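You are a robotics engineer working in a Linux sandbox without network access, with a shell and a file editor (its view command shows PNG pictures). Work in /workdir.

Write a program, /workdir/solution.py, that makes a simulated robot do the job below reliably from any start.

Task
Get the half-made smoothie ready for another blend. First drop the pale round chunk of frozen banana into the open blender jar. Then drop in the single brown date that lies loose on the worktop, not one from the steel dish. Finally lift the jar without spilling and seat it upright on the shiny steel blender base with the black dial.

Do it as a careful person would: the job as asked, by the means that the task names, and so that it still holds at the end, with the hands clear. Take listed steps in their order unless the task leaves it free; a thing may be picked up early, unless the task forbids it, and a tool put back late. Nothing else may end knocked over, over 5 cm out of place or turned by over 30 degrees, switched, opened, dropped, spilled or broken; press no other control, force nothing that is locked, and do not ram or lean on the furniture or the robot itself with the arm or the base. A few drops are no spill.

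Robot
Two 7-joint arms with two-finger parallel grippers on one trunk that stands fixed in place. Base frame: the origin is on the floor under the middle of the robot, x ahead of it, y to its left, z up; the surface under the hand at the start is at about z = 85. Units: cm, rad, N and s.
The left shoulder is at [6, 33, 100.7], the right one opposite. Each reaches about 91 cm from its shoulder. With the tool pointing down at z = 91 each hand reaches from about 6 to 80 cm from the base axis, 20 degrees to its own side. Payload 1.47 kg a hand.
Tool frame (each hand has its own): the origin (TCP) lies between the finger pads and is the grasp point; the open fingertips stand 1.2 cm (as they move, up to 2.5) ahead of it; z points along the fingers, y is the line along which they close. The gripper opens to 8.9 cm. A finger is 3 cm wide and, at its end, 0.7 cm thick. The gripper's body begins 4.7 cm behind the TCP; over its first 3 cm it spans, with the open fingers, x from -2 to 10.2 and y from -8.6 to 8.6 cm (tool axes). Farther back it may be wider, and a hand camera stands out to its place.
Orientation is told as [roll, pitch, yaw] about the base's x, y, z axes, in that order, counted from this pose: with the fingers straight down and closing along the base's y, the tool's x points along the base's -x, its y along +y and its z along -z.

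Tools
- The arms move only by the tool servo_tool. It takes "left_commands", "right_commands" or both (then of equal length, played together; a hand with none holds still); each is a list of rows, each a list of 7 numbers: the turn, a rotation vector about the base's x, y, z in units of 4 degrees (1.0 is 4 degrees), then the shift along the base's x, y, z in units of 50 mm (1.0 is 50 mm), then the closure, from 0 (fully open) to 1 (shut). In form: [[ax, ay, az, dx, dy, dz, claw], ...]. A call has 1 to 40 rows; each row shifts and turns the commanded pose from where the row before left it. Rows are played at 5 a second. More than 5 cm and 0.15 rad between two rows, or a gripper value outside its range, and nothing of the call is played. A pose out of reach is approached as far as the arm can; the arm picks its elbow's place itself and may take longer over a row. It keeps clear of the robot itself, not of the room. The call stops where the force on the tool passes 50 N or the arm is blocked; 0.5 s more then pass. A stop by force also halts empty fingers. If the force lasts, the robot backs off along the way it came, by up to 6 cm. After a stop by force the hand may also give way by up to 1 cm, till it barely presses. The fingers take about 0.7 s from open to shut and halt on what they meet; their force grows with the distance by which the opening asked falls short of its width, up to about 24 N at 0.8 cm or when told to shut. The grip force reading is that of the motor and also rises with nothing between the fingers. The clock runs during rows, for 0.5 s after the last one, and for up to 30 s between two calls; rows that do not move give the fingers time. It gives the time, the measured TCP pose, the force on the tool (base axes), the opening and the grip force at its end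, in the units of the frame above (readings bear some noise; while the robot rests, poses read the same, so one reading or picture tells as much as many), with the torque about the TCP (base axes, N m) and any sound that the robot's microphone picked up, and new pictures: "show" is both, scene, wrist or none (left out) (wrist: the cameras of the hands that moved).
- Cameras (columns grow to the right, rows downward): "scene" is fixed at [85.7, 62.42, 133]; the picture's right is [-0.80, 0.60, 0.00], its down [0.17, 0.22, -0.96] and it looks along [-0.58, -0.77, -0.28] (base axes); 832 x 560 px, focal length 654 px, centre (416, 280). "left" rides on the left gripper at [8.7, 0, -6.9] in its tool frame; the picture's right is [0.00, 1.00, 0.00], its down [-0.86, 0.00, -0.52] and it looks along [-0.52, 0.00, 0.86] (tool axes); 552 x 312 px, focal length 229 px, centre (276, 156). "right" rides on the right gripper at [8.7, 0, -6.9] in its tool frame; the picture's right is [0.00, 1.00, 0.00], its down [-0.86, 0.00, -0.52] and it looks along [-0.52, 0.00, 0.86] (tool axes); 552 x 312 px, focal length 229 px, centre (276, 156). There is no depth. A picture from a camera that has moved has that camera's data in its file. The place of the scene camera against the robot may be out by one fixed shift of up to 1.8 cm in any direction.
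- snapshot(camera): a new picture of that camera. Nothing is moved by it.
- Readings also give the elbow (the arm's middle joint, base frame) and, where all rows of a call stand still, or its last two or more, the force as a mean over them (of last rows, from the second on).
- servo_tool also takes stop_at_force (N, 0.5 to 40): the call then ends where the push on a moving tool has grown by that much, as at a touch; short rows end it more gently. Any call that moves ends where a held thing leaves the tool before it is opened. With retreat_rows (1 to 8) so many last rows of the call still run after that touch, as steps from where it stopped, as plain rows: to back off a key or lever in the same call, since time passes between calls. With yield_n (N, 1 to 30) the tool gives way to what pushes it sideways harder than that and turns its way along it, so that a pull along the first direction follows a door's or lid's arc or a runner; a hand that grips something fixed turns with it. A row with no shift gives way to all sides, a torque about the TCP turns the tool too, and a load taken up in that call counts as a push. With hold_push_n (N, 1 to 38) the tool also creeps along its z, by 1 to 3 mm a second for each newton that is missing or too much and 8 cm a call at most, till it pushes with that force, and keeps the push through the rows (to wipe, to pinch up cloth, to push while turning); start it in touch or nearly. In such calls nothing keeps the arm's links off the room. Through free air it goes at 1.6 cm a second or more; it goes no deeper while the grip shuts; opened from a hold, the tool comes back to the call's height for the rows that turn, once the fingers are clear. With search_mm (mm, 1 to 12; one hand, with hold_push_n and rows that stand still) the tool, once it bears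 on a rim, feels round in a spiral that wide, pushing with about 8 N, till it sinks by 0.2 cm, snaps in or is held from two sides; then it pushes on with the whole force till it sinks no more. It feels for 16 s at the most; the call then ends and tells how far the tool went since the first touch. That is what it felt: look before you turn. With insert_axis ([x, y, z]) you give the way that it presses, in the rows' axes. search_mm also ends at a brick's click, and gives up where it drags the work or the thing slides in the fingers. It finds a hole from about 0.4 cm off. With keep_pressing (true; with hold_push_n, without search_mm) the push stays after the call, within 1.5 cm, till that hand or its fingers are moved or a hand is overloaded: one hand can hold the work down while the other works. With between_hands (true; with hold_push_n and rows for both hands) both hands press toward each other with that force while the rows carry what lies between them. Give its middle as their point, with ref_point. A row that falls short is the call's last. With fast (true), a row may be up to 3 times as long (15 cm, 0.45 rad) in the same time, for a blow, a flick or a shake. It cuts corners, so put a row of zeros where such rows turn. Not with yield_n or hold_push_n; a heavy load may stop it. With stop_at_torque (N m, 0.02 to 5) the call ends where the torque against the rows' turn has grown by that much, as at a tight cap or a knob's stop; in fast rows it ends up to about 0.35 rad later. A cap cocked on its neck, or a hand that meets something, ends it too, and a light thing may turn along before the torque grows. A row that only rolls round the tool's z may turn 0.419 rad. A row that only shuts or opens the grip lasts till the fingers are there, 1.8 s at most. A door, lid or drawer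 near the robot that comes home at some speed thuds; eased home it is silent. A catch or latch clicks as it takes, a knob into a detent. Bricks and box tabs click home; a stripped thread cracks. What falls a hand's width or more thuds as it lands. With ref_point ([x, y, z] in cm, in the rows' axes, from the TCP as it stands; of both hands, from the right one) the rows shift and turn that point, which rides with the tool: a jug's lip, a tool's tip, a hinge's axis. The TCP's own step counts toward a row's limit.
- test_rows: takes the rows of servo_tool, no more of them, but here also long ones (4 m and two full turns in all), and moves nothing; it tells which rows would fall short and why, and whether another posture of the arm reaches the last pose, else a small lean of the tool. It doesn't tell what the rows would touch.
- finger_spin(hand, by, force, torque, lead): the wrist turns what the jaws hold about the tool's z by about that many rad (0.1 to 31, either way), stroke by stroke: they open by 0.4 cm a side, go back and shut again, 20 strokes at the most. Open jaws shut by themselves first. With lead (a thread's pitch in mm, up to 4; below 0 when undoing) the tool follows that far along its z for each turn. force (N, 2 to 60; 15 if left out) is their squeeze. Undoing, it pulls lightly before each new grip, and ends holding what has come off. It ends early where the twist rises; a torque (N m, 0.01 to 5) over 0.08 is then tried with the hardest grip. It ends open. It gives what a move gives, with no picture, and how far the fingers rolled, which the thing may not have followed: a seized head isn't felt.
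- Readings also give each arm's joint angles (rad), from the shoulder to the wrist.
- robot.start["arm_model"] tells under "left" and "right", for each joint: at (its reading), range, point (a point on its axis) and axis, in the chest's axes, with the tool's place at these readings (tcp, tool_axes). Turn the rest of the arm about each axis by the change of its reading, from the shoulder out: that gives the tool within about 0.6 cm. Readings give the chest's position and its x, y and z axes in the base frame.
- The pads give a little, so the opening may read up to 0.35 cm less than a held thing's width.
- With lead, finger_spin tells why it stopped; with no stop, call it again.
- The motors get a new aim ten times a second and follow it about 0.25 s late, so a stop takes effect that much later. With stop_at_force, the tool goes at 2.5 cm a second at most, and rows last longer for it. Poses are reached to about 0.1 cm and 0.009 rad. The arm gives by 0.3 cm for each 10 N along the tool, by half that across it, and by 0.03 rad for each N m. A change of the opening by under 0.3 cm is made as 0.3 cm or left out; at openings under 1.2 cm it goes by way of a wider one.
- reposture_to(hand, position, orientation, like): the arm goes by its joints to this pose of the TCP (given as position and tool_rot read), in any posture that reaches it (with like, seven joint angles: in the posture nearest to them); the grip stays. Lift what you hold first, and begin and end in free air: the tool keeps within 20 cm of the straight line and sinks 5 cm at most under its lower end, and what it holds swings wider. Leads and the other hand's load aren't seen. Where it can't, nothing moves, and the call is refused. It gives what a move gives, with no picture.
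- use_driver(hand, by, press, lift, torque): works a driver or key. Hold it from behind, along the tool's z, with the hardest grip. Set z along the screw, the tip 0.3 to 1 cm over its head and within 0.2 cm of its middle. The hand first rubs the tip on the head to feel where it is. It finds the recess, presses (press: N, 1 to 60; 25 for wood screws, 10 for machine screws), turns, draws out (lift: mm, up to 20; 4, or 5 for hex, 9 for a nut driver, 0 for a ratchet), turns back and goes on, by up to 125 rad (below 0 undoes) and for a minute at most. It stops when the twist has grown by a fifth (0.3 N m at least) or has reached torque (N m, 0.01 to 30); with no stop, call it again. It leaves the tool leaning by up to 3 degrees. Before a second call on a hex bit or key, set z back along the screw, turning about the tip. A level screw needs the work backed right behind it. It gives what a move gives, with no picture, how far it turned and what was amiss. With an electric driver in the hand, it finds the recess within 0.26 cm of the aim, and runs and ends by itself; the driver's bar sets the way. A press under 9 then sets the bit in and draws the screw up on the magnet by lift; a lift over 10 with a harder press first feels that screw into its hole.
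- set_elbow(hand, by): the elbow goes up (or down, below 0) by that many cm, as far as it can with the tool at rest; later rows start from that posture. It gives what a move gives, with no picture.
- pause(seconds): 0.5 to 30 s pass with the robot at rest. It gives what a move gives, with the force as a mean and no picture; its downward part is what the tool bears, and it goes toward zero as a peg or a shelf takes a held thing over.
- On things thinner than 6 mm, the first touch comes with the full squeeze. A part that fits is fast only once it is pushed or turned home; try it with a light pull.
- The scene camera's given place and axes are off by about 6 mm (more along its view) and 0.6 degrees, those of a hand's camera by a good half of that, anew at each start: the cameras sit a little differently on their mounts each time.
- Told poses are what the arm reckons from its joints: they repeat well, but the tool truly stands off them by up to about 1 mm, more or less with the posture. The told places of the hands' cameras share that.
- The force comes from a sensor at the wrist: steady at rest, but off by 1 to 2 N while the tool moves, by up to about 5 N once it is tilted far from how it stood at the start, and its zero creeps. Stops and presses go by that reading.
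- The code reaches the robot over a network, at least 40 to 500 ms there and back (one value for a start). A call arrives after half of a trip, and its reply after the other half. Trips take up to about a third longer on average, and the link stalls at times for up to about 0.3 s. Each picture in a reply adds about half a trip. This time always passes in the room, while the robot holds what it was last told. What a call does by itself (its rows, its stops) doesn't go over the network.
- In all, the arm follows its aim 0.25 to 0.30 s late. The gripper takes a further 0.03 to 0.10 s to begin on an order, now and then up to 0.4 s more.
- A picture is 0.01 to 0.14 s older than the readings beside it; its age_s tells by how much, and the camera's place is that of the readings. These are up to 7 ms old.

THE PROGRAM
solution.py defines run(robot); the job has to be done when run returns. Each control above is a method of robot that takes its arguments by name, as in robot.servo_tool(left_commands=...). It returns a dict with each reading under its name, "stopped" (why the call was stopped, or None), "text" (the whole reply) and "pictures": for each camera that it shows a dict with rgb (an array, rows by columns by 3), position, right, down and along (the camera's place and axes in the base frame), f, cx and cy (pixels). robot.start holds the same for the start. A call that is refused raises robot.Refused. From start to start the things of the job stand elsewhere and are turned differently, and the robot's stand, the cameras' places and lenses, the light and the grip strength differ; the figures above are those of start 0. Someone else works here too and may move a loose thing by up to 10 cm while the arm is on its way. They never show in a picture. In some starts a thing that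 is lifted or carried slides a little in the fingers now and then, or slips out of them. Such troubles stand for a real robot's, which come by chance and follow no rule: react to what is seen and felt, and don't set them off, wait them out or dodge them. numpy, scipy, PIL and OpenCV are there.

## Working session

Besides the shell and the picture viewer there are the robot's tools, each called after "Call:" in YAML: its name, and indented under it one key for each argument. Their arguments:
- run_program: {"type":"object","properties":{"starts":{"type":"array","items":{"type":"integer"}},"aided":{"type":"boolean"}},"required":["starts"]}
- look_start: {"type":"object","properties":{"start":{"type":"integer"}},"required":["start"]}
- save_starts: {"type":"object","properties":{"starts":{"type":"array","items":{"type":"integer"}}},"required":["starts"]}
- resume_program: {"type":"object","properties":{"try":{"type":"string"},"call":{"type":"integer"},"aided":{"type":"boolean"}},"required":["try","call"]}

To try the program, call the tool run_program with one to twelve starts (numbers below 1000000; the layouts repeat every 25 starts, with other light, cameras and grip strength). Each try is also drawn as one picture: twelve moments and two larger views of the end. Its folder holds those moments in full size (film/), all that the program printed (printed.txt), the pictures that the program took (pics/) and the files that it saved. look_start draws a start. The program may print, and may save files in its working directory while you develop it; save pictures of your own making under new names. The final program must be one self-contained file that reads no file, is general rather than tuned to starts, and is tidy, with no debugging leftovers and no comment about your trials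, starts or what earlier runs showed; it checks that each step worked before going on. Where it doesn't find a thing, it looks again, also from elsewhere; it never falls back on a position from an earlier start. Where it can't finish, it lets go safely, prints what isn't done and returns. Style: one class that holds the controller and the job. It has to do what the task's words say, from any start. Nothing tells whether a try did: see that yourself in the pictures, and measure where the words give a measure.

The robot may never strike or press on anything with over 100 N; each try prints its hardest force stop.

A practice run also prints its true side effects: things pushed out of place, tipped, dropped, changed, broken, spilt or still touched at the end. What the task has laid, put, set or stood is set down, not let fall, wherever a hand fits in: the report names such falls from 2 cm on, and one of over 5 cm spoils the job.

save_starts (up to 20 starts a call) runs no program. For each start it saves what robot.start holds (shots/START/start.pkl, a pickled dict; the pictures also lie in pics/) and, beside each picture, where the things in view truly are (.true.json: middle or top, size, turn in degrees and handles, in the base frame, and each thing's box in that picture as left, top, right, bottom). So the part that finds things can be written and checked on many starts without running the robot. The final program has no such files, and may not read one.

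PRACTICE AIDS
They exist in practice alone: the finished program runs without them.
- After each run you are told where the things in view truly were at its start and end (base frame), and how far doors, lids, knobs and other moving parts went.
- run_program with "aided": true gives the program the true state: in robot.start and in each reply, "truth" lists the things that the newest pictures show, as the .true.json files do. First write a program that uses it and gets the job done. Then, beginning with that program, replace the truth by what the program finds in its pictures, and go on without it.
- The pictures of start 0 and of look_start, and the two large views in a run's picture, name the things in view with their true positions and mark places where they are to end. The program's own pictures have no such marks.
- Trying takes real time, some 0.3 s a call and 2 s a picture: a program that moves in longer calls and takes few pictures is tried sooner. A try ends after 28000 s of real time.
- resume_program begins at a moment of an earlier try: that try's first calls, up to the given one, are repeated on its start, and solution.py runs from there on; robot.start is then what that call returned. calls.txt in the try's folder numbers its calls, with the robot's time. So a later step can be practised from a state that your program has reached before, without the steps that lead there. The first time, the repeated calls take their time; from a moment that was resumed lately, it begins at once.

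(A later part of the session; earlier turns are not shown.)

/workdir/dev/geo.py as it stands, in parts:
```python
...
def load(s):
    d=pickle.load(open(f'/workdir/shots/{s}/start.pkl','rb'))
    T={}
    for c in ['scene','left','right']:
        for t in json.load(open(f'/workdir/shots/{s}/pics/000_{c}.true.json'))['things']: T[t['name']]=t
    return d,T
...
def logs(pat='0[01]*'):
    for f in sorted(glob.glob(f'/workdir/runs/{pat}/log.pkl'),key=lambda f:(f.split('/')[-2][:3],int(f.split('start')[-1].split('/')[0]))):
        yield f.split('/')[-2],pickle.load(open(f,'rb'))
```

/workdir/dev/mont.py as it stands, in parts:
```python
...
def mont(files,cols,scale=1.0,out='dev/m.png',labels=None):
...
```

View /workdir/dev/m.png

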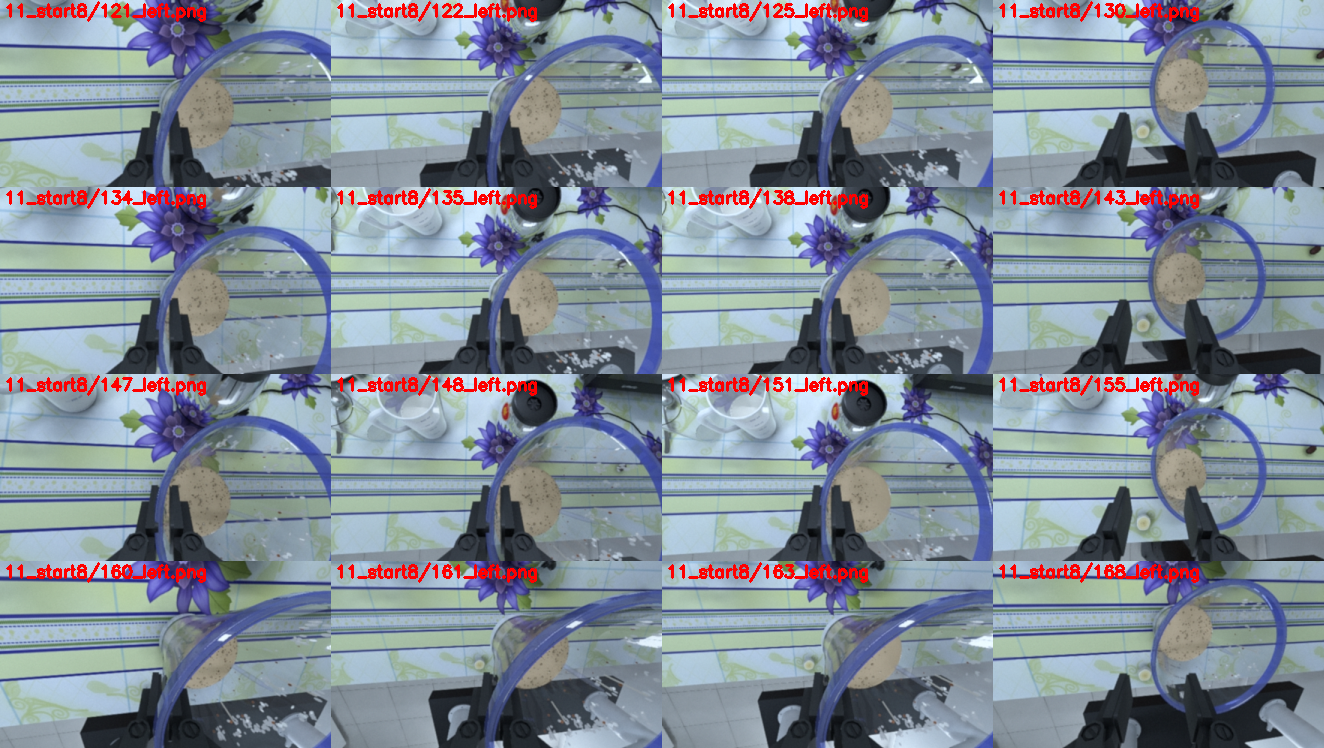

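```bash
cd /workdir; ls; ls dev; ls runs; cat dev/e4.py
```

```text
dev
pics
runs
shots
solution.py
start0
a.py
base.py
cal.py
e1.py
e2.py
e3.py
e4.py
e5.py
ev1.py
ev2.py
geo.py
kin.py
m.png
m1.png
m2.png
mont.py
obs.pkl
tab.py
vis.py
003_start0
004_start0
008_start0
009_start1
009_start2
009_start3
009_start4
010_start10
010_start11
010_start12
010_start13
010_start14
010_start15
010_start16
010_start5
010_start6
010_start7
010_start8
010_start9
011_start16
011_start8
import pickle
import numpy as np
from scipy.spatial.transform import Rotation
np.set_printoptions(precision=2,suppress=True,linewidth=170)

DOWN=np.diag([-1.,1,-1]);SIDE={'left':1,'right':-1}
def axes(p): return Rotation.from_euler('xyz',p[3:],degrees=True).as_matrix()@DOWN
class J:
    def __init__(s,robot):
        s.robot=robot;s.last=robot.start;s.claw={'left':0.,'right':0.};s.T={};s.log=[];s.prev={}
        s.aim={h:np.r_[s.last[h+'_position'],np.degrees(s.last[h+'_tool_rot'])] for h in SIDE}
        s.note(robot.start,'start')
    def note(s,o,tag):
        s.last=o
        for t in o.get('truth',[]): s.T[t['name']]=t
        keep={k:dict(s.T[k]) for k in ['frozen banana chunk','blender jar','pitted date','blender seat'] if k in s.T}
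        for c,p in o.get('pictures',{}).items():
            if c!='scene': s.log.append(dict(tag=tag,cam=c,pic=p,T=keep,read={k:v for k,v in o.items() if k.startswith(c+'_')}))
        ch=''
        for k,t in keep.items():
            c=t.get('centre',t.get('top'))
            if k in s.prev and (np.linalg.norm(np.subtract(c,s.prev[k]))>0.25): ch+=f" {k.split()[1]} {c} tilt {t.get('tilt')} yaw {t.get('yaw')}"
            s.prev[k]=c
        h=getattr(s,'h','left')
        print(o['time'],tag,o[h+'_position'],'Fz',o[h+'_force'][2],'w',o[h+'_gripper_width'],o[h+'_gripper_force'],ch,o['stopped'] or '',[l for l in o['text'].split('\n') if not l.startswith(('left','right','chest','time','stopped'))] or '',file=LOG,flush=True)
    def rows(s,h,goal,step):
        a=s.aim[h];n=int(max(1,np.ceil(np.linalg.norm(goal[:3]-a[:3])/step),np.ceil(np.linalg.norm(goal[3:]-a[3:])/6.5)))
        P=np.linspace(a,goal,n+1);R=Rotation.from_euler('xyz',P[:,3:],degrees=True)
        w=(R[1:]*R[:-1].inv()).as_rotvec()/np.radians(4)
        return np.c_[w,np.diff(P[:,:3],axis=0)/5,np.full(n,s.claw[h])].tolist()
    def move(s,h,goal,tag,step=4,look=True,**kw):
        s.h=h;goal=np.array(goal,float);rows=s.rows(h,goal,step)
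        while rows:
            part,rows=rows[:40],rows[40:]
            o=s.robot.servo_tool(**{h+'_commands':part},**({'show':'wrist'} if look and not rows else {}),**kw);s.note(o,tag)
        s.aim[h]=goal
        if o['stopped']: s.aim[h][:3]=o[h+'_position']
    def grip(s,h,w,tag,n=4):
        s.claw[h]=float(np.clip(1-w/8.9,0,1));s.note(s.robot.servo_tool(**{h+'_commands':[[0]*6+[s.claw[h]]]*n},show='wrist'),tag)
    def at(s,k): return np.array(s.T[k].get('centre',s.T[k].get('top')))
    def az(s,h,p): return np.degrees(np.arctan2(p[1]-33*SIDE[h],p[0]-6))
    def above(s,h,p,z,back=0):
        a=s.az(h,p);d=np.array([np.cos(np.radians(a)),np.sin(np.radians(a))])
        return np.r_[p[:2]-back*d,z,0,31,a+180*SIDE[h]]
    def fetch(s,h,k,opening,shut):
        for attempt in range(3):
            p=s.at(k);s.claw[h]=1-opening/8.9
            s.move(h,s.above(h,p,112,4),k+' survey')
            for z in [110,97,91,87.75]:
                for i in range(3):
                    p=s.at(k);a=s.az(h,p)+180*SIDE[h]
                    if 'date' in k: a=a+(s.T[k]['yaw']+90-a+90)%180-90
                    s.move(h,np.r_[p[:2],z,0,0,a],k+f' z{z}',step=3)
                    if np.linalg.norm(s.at(k)-p)<0.5: break
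                    if z<100: s.move(h,np.r_[s.aim[h][:2],110,s.aim[h][3:]],k+' up');z=110
            s.grip(h,shut,k+' held')
            s.move(h,np.r_[s.aim[h][:2],112,s.aim[h][3:]],k+' lifted',step=3)
            if s.at(k)[2]<100: continue
            for i in range(3):
                j=s.at('blender jar');s.move(h,s.above(h,j,113,2),k+' overjar')
                if np.linalg.norm(s.at('blender jar')-j)<0.5: break
            if s.at(k)[2]<100: continue
            s.move(h,s.above(h,j,104.5,1),k+' injar',step=2)
            s.grip(h,opening,k+' released',n=6)
            s.move(h,s.above(h,j,113,4),k+' after')
            if np.linalg.norm(s.at(k)[:2]-j[:2])<5: break
        s.move(h,np.r_[40,32*SIDE[h],116,0,31,180*SIDE[h]],k+' park')
    def jar(s):
        h='left';s.claw[h]=0.5
        R=Rotation.from_euler('yx',[-30,-9],degrees=True)*Rotation.from_euler('z',180,degrees=True)
        e=R.as_euler('xyz',degrees=True);e[2]%=360
        seat=s.at('blender seat')
        s.move(h,np.r_[seat+[-4,0,17],0,31,180],'seat top')
        s.move(h,np.r_[seat+[-0.45,6.3,16.8],e],'seat pinchview')
        for i in range(3):
            j=s.at('blender jar');p=np.r_[j[:2]+[-0.45,6.3],101.8,e]
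            s.move(h,p+[-2,0,12,0,0,0],'jar hover')
            if np.linalg.norm(s.at('blender jar')-j)>0.3: continue
            s.move(h,p-np.r_[axes(p)[:,2]*6.5,0,0,0],'jar pre')
            if np.linalg.norm(s.at('blender jar')-j)<0.3: break
        s.move(h,p,'jar at',step=1.5);s.grip(h,0,'jar held')
        s.move(h,p+[0,0,3,0,0,0],'jar lift3',step=1)
        s.move(h,p+[0,0,17,0,0,0],'jar lift',step=2)
        q=np.r_[s.at('blender seat')+[-0.45,6.3,19.8],e]
        s.move(h,q,'jar over',step=2)
        for i in range(4):
            q=s.aim[h].copy();q[:2]+=s.at('blender seat')[:2]-s.at('blender jar')[:2];q[2]=116.6
            s.move(h,q,'jar aligned',step=1)
            s.move(h,q-[0,0,3,0,0,0],'jar touch',step=0.2,stop_at_force=3)
            if s.at('blender jar')[2]<107.1:break
            s.move(h,q,'jar up',step=1,look=False)
        s.grip(h,4.4,'jar released')
        s.move(h,s.aim[h]-np.r_[axes(p)[:,2]*9,0,0,0],'jar left',step=2)
def run(robot):
    global LOG;LOG=open('log.txt','w')
    j=J(robot)
    try:
        j.fetch('left','frozen banana chunk',6.5,0)
        j.fetch('right','pitted date',5,0)
        j.jar()
    finally: pickle.dump(j.log,open('log.pkl','wb'))
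```

```bash
cd /workdir; cat dev/vis.py; cat dev/geo.py; cat dev/mont.py; cat dev/base.py
```

```text
import cv2
import numpy as np
from scipy import ndimage
from scipy.optimize import least_squares
from scipy.spatial.transform import Rotation

TABLE = 85.0
UP = np.array([0.0, 0.0, 1.0])
# circles as (radius, height over the foot)
BAND_OUT = [(7.11, 18.8), (7.11, 18.08)]
BAND_IN = [(6.67, 18.8), (6.70, 18.08)]
SMOOTHIE = [(5.02, 8.3)]
COLLAR = [(5.32, 1.4), (5.44, -0.8)]

def project(view, points):
    d = (np.asarray(points) - view['position']) @ view['axes']
    return view['centre'] + view['f'] * d[..., :2] / np.maximum(d[..., 2:], 1e-3)

def rays(view, pixels):
    d = (pixels - view['centre']) / view['f']
    return np.concatenate([d, np.ones_like(d[..., :1])], -1) @ view['axes'].T

def sample(image, pixels):
    p = pixels.astype(np.float32)
    return cv2.remap(image, p[..., 0], p[..., 1], cv2.INTER_LINEAR, borderValue=(np.nan,) * 4)

def make_view(pic, width):
    rgb = pic['rgb'].astype(np.float32)
    unclipped = rgb[::3, ::3].reshape(-1, 3)
    unclipped = unclipped[unclipped.max(1) < 252]
    level = unclipped[:, 1] * unclipped[:, 2]
    white = np.median(unclipped[level >= np.percentile(level, 75)], axis=0)
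    rgb = rgb / white
    view = dict(position=np.array(pic['position']), axes=np.array([pic['right'], pic['down'], pic['along']]).T,
                f=pic['f'], centre=np.array([pic['cx'] - 0.5, pic['cy'] - 0.5]))
    mount = dict(view, position=np.array([8.7, 0, -6.9]), axes=np.array([[0, 1, 0], [-0.856, 0, -0.517], [-0.517, 0, 0.856]]).T)
    tip = np.interp(width, [0, 3.2, 4.5, 6, 8.9], [2.5, 2.46, 2.35, 2.09, 1.2])
    hidden = np.zeros(rgb.shape[:2], np.uint8)
    for side in (1, -1):
        for reach, (near, far), thick in ((1.9, (-0.4, 3.0), 1.5), (2.0, (2.5, 4.0), 2.2), (2.0, (4.0, 6.5), 4.0)):
            box = [(x, side * (width / 2 + y), tip - z) for x in (-reach, reach) for y in (-0.3, thick) for z in (near, far)]
            cv2.fillConvexPoly(hidden, cv2.convexHull(project(mount, box).astype(np.int32)), 1)
    view['raw'] = rgb.copy()
    rgb[hidden > 0] = np.nan
    view['rgb'] = rgb
    return view

def blue(rgb):
    return rgb[..., 2] - (rgb[..., 0] + rgb[..., 1]) / 2
def tan(rgb):
    return np.minimum(rgb[..., 0] - rgb[..., 1], 0.4 * (rgb[..., 0] - rgb[..., 2]))
def dark(rgb):
    return -rgb.mean(-1)

def outside(view, pixels, foot, axis, circles, merge):
    d = rays(view, pixels)
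    gaps = []
    for radius, height in circles:
        centre = foot + height * axis - view['position']
        depth = (centre @ axis) / (d @ axis)
        gaps.append((np.linalg.norm(d * depth[..., None] - centre, axis=-1) - radius) * view['f'] / depth)
    return merge(gaps, axis=0)

def edge_points(view, image, foot, axis, circles, merge, reach, floor):
    """image falls outward"""
    a = np.linspace(0, 2 * np.pi, 120, endpoint=False)
    e1 = np.cross([0, 1, 0], axis); e1 /= np.linalg.norm(e1)
    out = np.outer(np.cos(a), e1) + np.outer(np.sin(a), np.cross(axis, e1))
    radius, height = circles[0]
    ring = foot + height * axis + radius * out
    p = project(view, ring)
    t = np.roll(p, 1, 0) - np.roll(p, -1, 0)
    n = t[:, ::-1] * [1, -1] / np.linalg.norm(t, axis=1, keepdims=True)
    n *= np.sign(np.sum(n * (project(view, ring + 0.1 * out) - p), axis=1, keepdims=True))
    for _ in range(2):
        p = p - n * outside(view, p, foot, axis, circles, merge)[:, None]
    steps = np.arange(-reach - 2, reach + 2.01, 0.5)
    lines = p[:, None] + steps[None, :, None] * n[:, None]
    along = n[:, None, ::-1] * [1, -1]
    profile = np.mean([sample(image, lines + k * along) for k in (-1.5, 0, 1.5)], axis=0)
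    drop = np.nan_to_num(-ndimage.gaussian_filter1d(profile, 1.6, axis=1, order=1, truncate=2.6), nan=-1)
    k = np.argmax(drop[:, 4:-4], axis=1) + 4
    left, peak, right = (drop[np.arange(len(k)), k + i] for i in (-1, 0, 1))
    good = (peak > floor) & (np.minimum(left, right) > 0) & (peak >= np.maximum(left, right))
    offset = steps[k] + 0.25 * (right - left) / np.maximum(2 * peak - left - right, 1e-9)
    return (p + offset[:, None] * n)[good]

def fit_seat(view, seat, weight=1.0):
    seat = np.array(seat, float); z0 = seat[2]
    image = dark(view['rgb'])
    for reach in (10, 4, 2):
        p = edge_points(view, image, seat, UP, COLLAR, np.min, reach, 0.015)
        seat = least_squares(lambda x: np.r_[outside(view, p, x, UP, COLLAR, np.min), (x[2] - z0) * weight], seat, loss='cauchy', f_scale=0.5).x
    return seat, np.sum(np.abs(outside(view, p, seat, UP, COLLAR, np.min)) < 0.8)

def fit_jar(view, foot, axis, level, free_level, reaches=(14, 7, 3, 2)):
    b = blue(view['rgb']); t = tan(view['rgb'])
    def unpack(x):
        a = np.r_[x[3:5], 1]; a /= np.linalg.norm(a)
        return x[:3] - 18.8 * a, a, [(b, BAND_OUT, np.min, 0.012), (-b, BAND_IN, np.max, 0.012), (t, [(SMOOTHIE[0][0], x[5])], np.min, 0.003)]
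    x0 = np.r_[foot + 18.8 * axis, axis[:2] / axis[2], level]; x = x0
    for reach in reaches:
        f, a, parts = unpack(x)
        P = [edge_points(view, im, f, a, C, m, reach, fl) for im, C, m, fl in parts]
        def res(x):
            f, a, parts = unpack(x)
            return np.concatenate([outside(view, p, f, a, C, m) for p, (_, C, m, _) in zip(P, parts)] + [(x - x0) * [0.2, 0.2, 0.2, 3, 3, 2 if free_level else 0]+[0,0,0,0,0,0]])
        if free_level: x = least_squares(res, x, loss='cauchy', f_scale=max(0.6, reach / 5)).x
        else: x = np.r_[least_squares(lambda y: res(np.r_[y, level]), x[:5], loss='cauchy', f_scale=max(0.6, reach / 5)).x, level]
    f, a, parts = unpack(x)
    return f, a, x[5], [int(np.sum(np.abs(outside(view, p, f, a, C, m)) < 1)) for p, (_, C, m, _) in zip(P, parts)]
import json,pickle,numpy as np,cv2
def load(s):
    d=pickle.load(open(f'/workdir/shots/{s}/start.pkl','rb'))
    T={}
    for c in ['scene','left','right']:
        for t in json.load(open(f'/workdir/shots/{s}/pics/000_{c}.true.json'))['things']: T[t['name']]=t
    return d,T
def proj(p,P):
    d=np.asarray(P,float)-p['position']
    z=d@p['along']
    return np.stack([p['cx']+p['f']*(d@p['right'])/z,p['cy']+p['f']*(d@p['down'])/z],-1)
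def circ(c,r,z,n=90):
    a=np.linspace(0,2*np.pi,n)
    return np.stack([c[0]+r*np.cos(a),c[1]+r*np.sin(a),0*a+z],-1)
import glob
def logs(pat='0[01]*'):
    for f in sorted(glob.glob(f'/workdir/runs/{pat}/log.pkl'),key=lambda f:(f.split('/')[-2][:3],int(f.split('start')[-1].split('/')[0]))):
        yield f.split('/')[-2],pickle.load(open(f,'rb'))
import sys,cv2,numpy as np
def mont(files,cols,scale=1.0,out='dev/m.png',labels=None):
    ims=[]
    for i,f in enumerate(files):
        im=cv2.imread(f) if isinstance(f,str) else f
        im=cv2.resize(im,None,fx=scale,fy=scale,interpolation=cv2.INTER_AREA if scale<1 else cv2.INTER_CUBIC)
        if labels: cv2.putText(im,str(labels[i]),(4,16),0,0.55,(0,0,255),2)
        ims.append(im)
    h=max(i.shape[0] for i in ims);w=max(i.shape[1] for i in ims)
    rows=(len(ims)+cols-1)//cols
    M=np.zeros((rows*h,cols*w,3),np.uint8)
    for k,im in enumerate(ims):
        M[k//cols*h:k//cols*h+im.shape[0],k%cols*w:k%cols*w+im.shape[1]]=im
    cv2.imwrite(out,M)
if __name__=='__main__':
    mont(sys.argv[4:],int(sys.argv[2]),float(sys.argv[3]),sys.argv[1],[f.replace('/pics','')[-22:] for f in sys.argv[4:]])
import numpy as np, json, pickle
from scipy.spatial.transform import Rotation as Ro
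np.set_printoptions(precision=2,suppress=True,linewidth=170)
R0=np.diag([-1.,1,-1]);FLIP=np.diag([-1.,-1,1])
def rot(ax,deg): return Ro.from_euler(ax,deg,degrees=True).as_matrix()
class B:
    def __init__(s,robot):
        s.r=robot;s.last=robot.start;s.claw={'left':0.,'right':0.};s.T={};s.upd(robot.start);s.aim={h:s.pose(h) for h in s.claw};s.quiet=False
    def upd(s,o):
        s.last=o
        for t in o.get('truth',[]) or []: s.T[t['name']]=t
        return o
    def pose(s,h):
        return np.array(s.last[h+'_position']),Ro.from_euler('xyz',s.last[h+'_tool_rot']).as_matrix()@R0
    def rows(s,goals,step,turn,claw={},hold=0):
        D={}
        for h,(p,R) in goals.items():
            p0,Ra=s.aim[h];D[h]=(Ro.from_matrix(R@Ra.T).as_rotvec(),np.array(p)-p0)
        n=max([1]+[int(np.ceil(max(np.linalg.norm(d)/step,np.linalg.norm(w)/turn))) for w,d in D.values()])
        s.claw.update(claw)
        return {h+'_commands':[list(map(float,np.r_[w/n/np.radians(4),d/n/5,s.claw[h]]))]*n+[[0,0,0,0,0,0,s.claw[h]]]*hold for h,(w,d) in D.items()}
    def move(s,goals,step=4,turn=0.12,claw={},hold=0,**kw):
        o=s.upd(s.r.servo_tool(**s.rows(goals,step,turn,claw,hold),**kw));s.rep(goals)
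        for h,g in goals.items(): s.aim[h]=(s.pose(h)[0],g[1]) if o['stopped'] or 'hold_push_n' in kw else (np.array(g[0],float),g[1])
        return o
    def grip(s,claw,n=4,**kw):
        s.claw.update(claw)
        o=s.upd(s.r.servo_tool(**{h+'_commands':[[0,0,0,0,0,0,c]]*n for h,c in claw.items()},**kw));s.rep(claw);return o
    def rep(s,hs,force=False):
        o=s.last
        if s.quiet and not force:return
        for h in hs: print('t',o['time'],h,o[h+'_position'],o[h+'_tool_rot'],'F',o[h+'_force'],'T',o[h+'_wrist_torque'],'w',o[h+'_gripper_width'],o[h+'_gripper_force'],'STOP' if o['stopped'] else '')
    def jar(s):
        t=s.T['blender jar'];print('   jar',t['centre'],'tilt',t['tilt'],'yaw',t['yaw'],t['foot_top_z'],'seat',s.T['blender seat']['top'])
def pinch(c,z,side,head,pitch,lean=9,r=6.3):
    Rz=rot('z',head)
    return np.r_[c[:2],z]+Rz@[-0.45,side*r,0],Rz@rot('x',-side*lean)@rot('y',-pitch)@R0
```

```bash
cd /workdir; cat > dev/a.py <<'E'
import sys;sys.path.insert(0,'dev')
from geo import *;from mont import mont
ims=[];lab=[]
for s in [0,1,2,3,6,20]:
    d,T=load(s)
    ims.append(d['pictures']['scene']['rgb'][...,::-1].copy());lab.append(s)
mont(ims,2,0.9,'dev/m1.png',lab)
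ims=[];lab=[]
for s in [0,1,2,3,6,20]:
    d,T=load(s)
    for c in ['left','right']:
        ims.append(d['pictures'][c]['rgb'][...,::-1].copy());lab.append(f'{s}{c}')
mont(ims,4,0.8,'dev/m2.png',lab)
E
python3 dev/a.py
```

```text
(no output)
```

View /workdir/dev/m1.png

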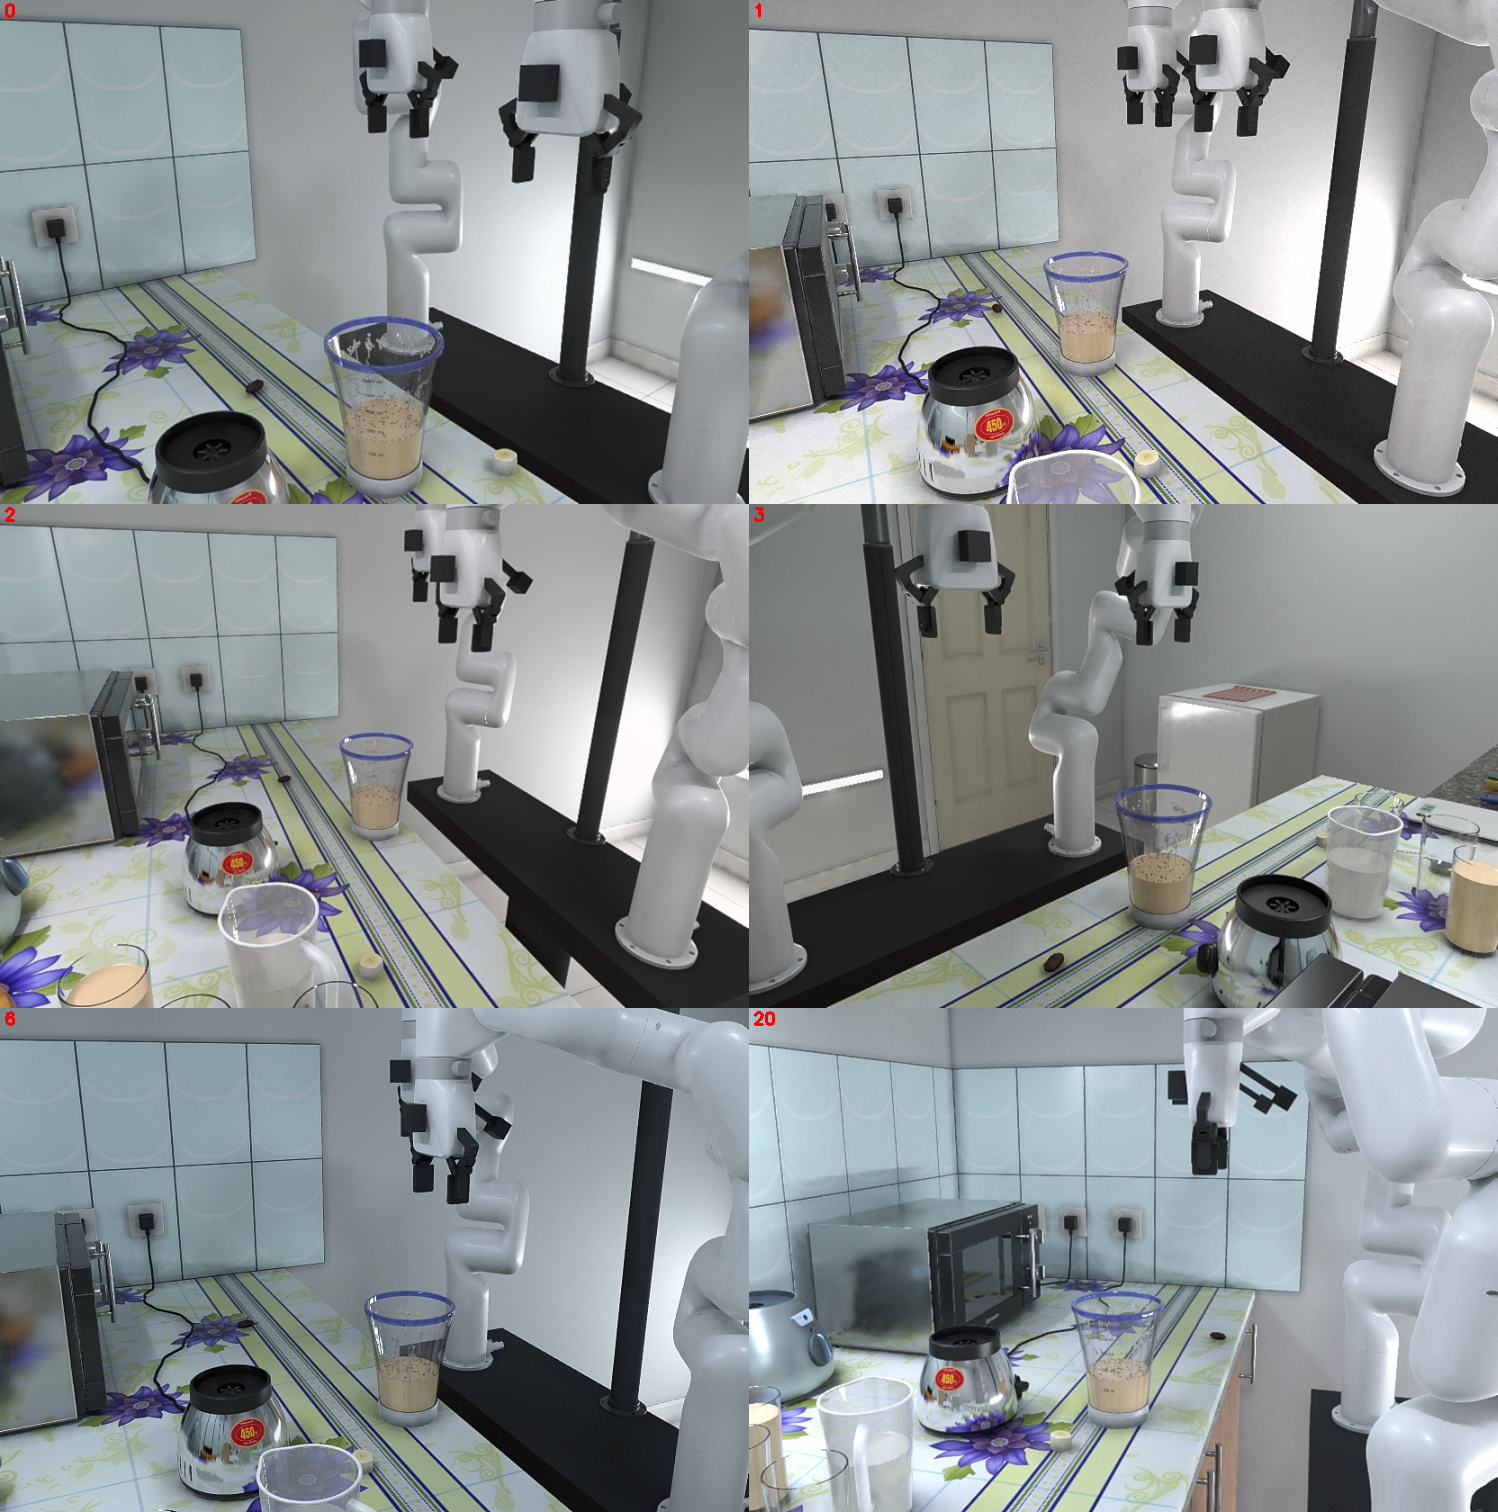

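View /workdir/dev/m2.png

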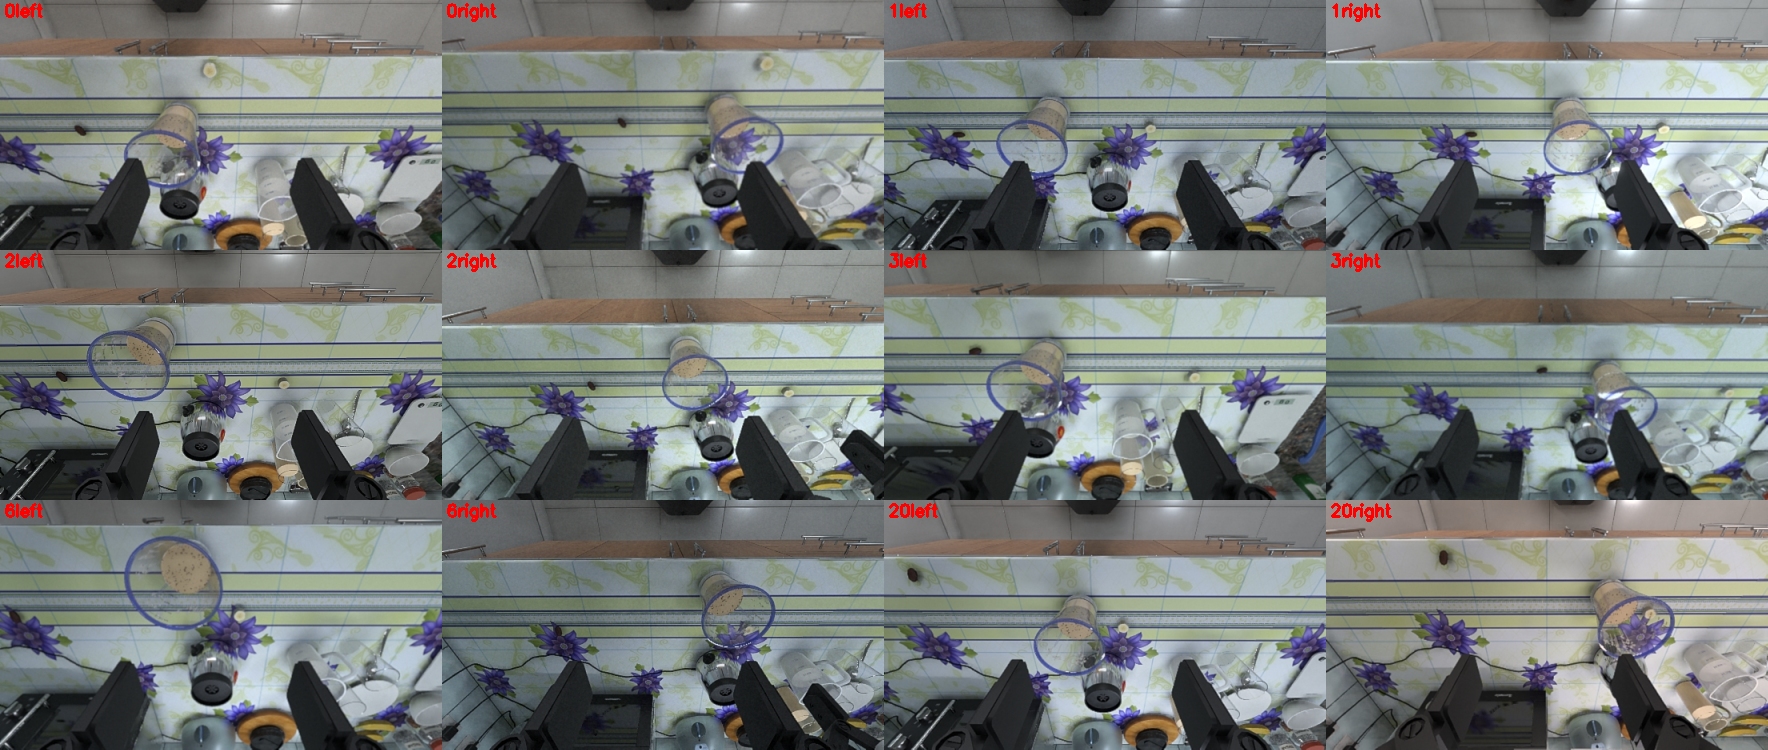

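```bash
cd /workdir; cat > dev/a.py <<'E'
import sys;sys.path.insert(0,'dev')
from geo import *;from mont import mont
ims=[];lab=[]
for n,L in logs('010_start6'):
    for e in L:
        if e['tag']=='start':continue
        ims.append(e['pic']['rgb'][...,::-1].copy());lab.append(e['tag'].replace('frozen banana chunk','B').replace('pitted date','D'))
mont(ims[:30],5,0.68,'dev/m1.png',lab)
E
python3 dev/a.py; cat runs/010_start6/log.txt | cut -c1-170
```

```text
0.0 start [38.15, 8.87, 122.84] Fz 0.0 w 8.87 0.0   
5.8 frozen banana chunk survey [48.93, 15.68, 112.17] Fz -1.5 w 6.48 0.1   
7.9 frozen banana chunk z110 [52.63, 14.06, 110.15] Fz 0.6 w 6.48 0.1   
10.1 frozen banana chunk z97 [52.56, 14.13, 97.09] Fz 0.3 w 6.48 0.0   
11.6 frozen banana chunk z91 [52.6, 14.15, 91.15] Fz 0.2 w 6.48 0.0   
13.3 frozen banana chunk z87.75 [52.58, 14.12, 87.9] Fz 0.1 w 6.48 0.1   
15.7 frozen banana chunk held [52.57, 14.13, 87.85] Fz 0.3 w 3.07 28.0   
18.7 frozen banana chunk lifted [52.56, 14.16, 112.04] Fz -0.4 w 3.07 27.3  banana [52.6, 14.1, 110.4] tilt 0 yaw -73.0  
21.2 frozen banana chunk overjar [37.82, 3.75, 113.04] Fz -1.8 w 3.07 27.4  banana [38.4, 3.2, 111.6] tilt 31 yaw -98.0  
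23.4 frozen banana chunk injar [38.58, 2.96, 104.56] Fz -1.8 w 3.07 27.6  banana [39.2, 2.4, 103.1] tilt 31 yaw -98.0  
26.2 frozen banana chunk released [38.57, 2.98, 104.58] Fz -1.8 w 6.51 0.0  banana [37.2, 4.5, 89.2] tilt 103 yaw -8.0  
27.9 frozen banana chunk after [36.35, 5.08, 113.05] Fz -2.1 w 6.51 0.1   
30.6 frozen banana chunk park [39.99, 31.94, 116.12] Fz -0.6 w 6.51 0.0   
38.1 pitted date survey [49.69, -45.19, 112.04] Fz 0.5 w 4.99 0.1   
40.6 pitted date z110 [53.56, -46.27, 109.97] Fz 0.0 w 4.99 0.1   
42.8 pitted date z97 [53.53, -46.25, 97.04] Fz 0.2 w 4.99 0.1   
44.5 pitted date z91 [53.52, -46.27, 91.01] Fz -0.4 w 4.99 0.0   
46.1 pitted date z87.75 [53.55, -46.26, 87.84] Fz 0.0 w 4.99 0.2   
48.5 pitted date held [53.54, -46.25, 87.82] Fz -0.2 w 1.89 28.2   
51.5 pitted date lifted [53.55, -46.27, 112.0] Fz -0.1 w 1.89 28.9  date [53.6, -46.3, 110.0] tilt 0 yaw -94.0  
55.2 pitted date overjar [37.8, 1.1, 113.08] Fz -0.2 w 1.89 27.4  date [38.6, 1.9, 111.4] tilt 31 yaw -43.0  
57.4 pitted date injar [38.52, 1.78, 104.52] Fz 0.0 w 1.83 27.9  date [39.2, 2.6, 102.8] tilt 31 yaw -43.0  
60.1 pitted date released [38.51, 1.77, 104.5] Fz 0.2 w 4.99 0.0  date [42.0, 3.3, 88.8] tilt 151 yaw -89.0  
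61.8 pitted date after [36.4, -0.37, 113.02] Fz -0.1 w 4.99 0.0   
64.7 pitted date park [39.86, -31.97, 116.1] Fz -0.4 w 4.99 0.0   
67.7 seat top [64.83, 6.78, 114.56] Fz 0.0 w 4.43 0.0   
70.1 seat pinchview [68.41, 12.96, 114.3] Fz -1.0 w 4.4 0.1   
73.6 jar hover [36.96, 8.59, 113.94] Fz -1.0 w 4.4 0.1   
75.2 jar pre [35.7, 9.54, 107.5] Fz -1.3 w 4.4 0.0   
78.1 jar at [38.89, 8.63, 101.99] Fz -0.9 w 4.4 0.0   
80.5 jar held [38.92, 8.64, 101.96] Fz -1.1 w 0.68 28.5  banana [37.3, 4.0, 89.0] tilt 159 yaw 34.0 date [41.5, 3.2, 88.6] tilt 167 yaw -90.0  
82.2 jar lift3 [38.88, 8.58, 104.93] Fz -8.8 w 0.68 27.9  banana [37.7, 4.2, 92.7] tilt 170 yaw 44.0 jar [39.2, 2.4, 97.3] tilt 1 yaw 55.0 date [41.8, 3.2, 91.5] tilt 174
84.8 jar lift [38.94, 8.66, 118.95] Fz -8.7 w 0.68 28.1  banana [37.8, 4.5, 106.7] tilt 170 yaw 35.0 jar [39.3, 2.4, 111.4] tilt 0 yaw 55.0 date [41.7, 3.2, 105.7] tilt 1
89.0 jar over [68.45, 13.08, 117.2] Fz -8.0 w 0.68 27.8  banana [67.8, 9.5, 103.9] tilt 171 yaw 87.0 jar [68.8, 6.7, 109.7] tilt 0 yaw 55.0 date [71.6, 7.6, 103.7] tilt 1
90.4 jar aligned [68.45, 13.33, 116.65] Fz -8.2 w 0.68 28.7  banana [67.2, 9.2, 103.3] tilt 171 yaw 83.0 jar [68.8, 7.0, 109.1] tilt 0 yaw 55.0 date [71.5, 7.5, 103.1] ti
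94.5 jar touch [68.45, 13.33, 114.32] Fz -6.6 w 0.68 27.8  banana [67.4, 9.5, 101.0] tilt 171 yaw 80.0 jar [68.8, 7.0, 106.8] tilt 0 yaw 55.0 date [71.5, 7.7, 100.8] tilt
96.8 jar released [68.45, 13.27, 114.27] Fz -1.2 w 4.37 0.0   
99.7 jar left [63.93, 14.5, 121.85] Fz -1.0 w 4.37 0.1   
```

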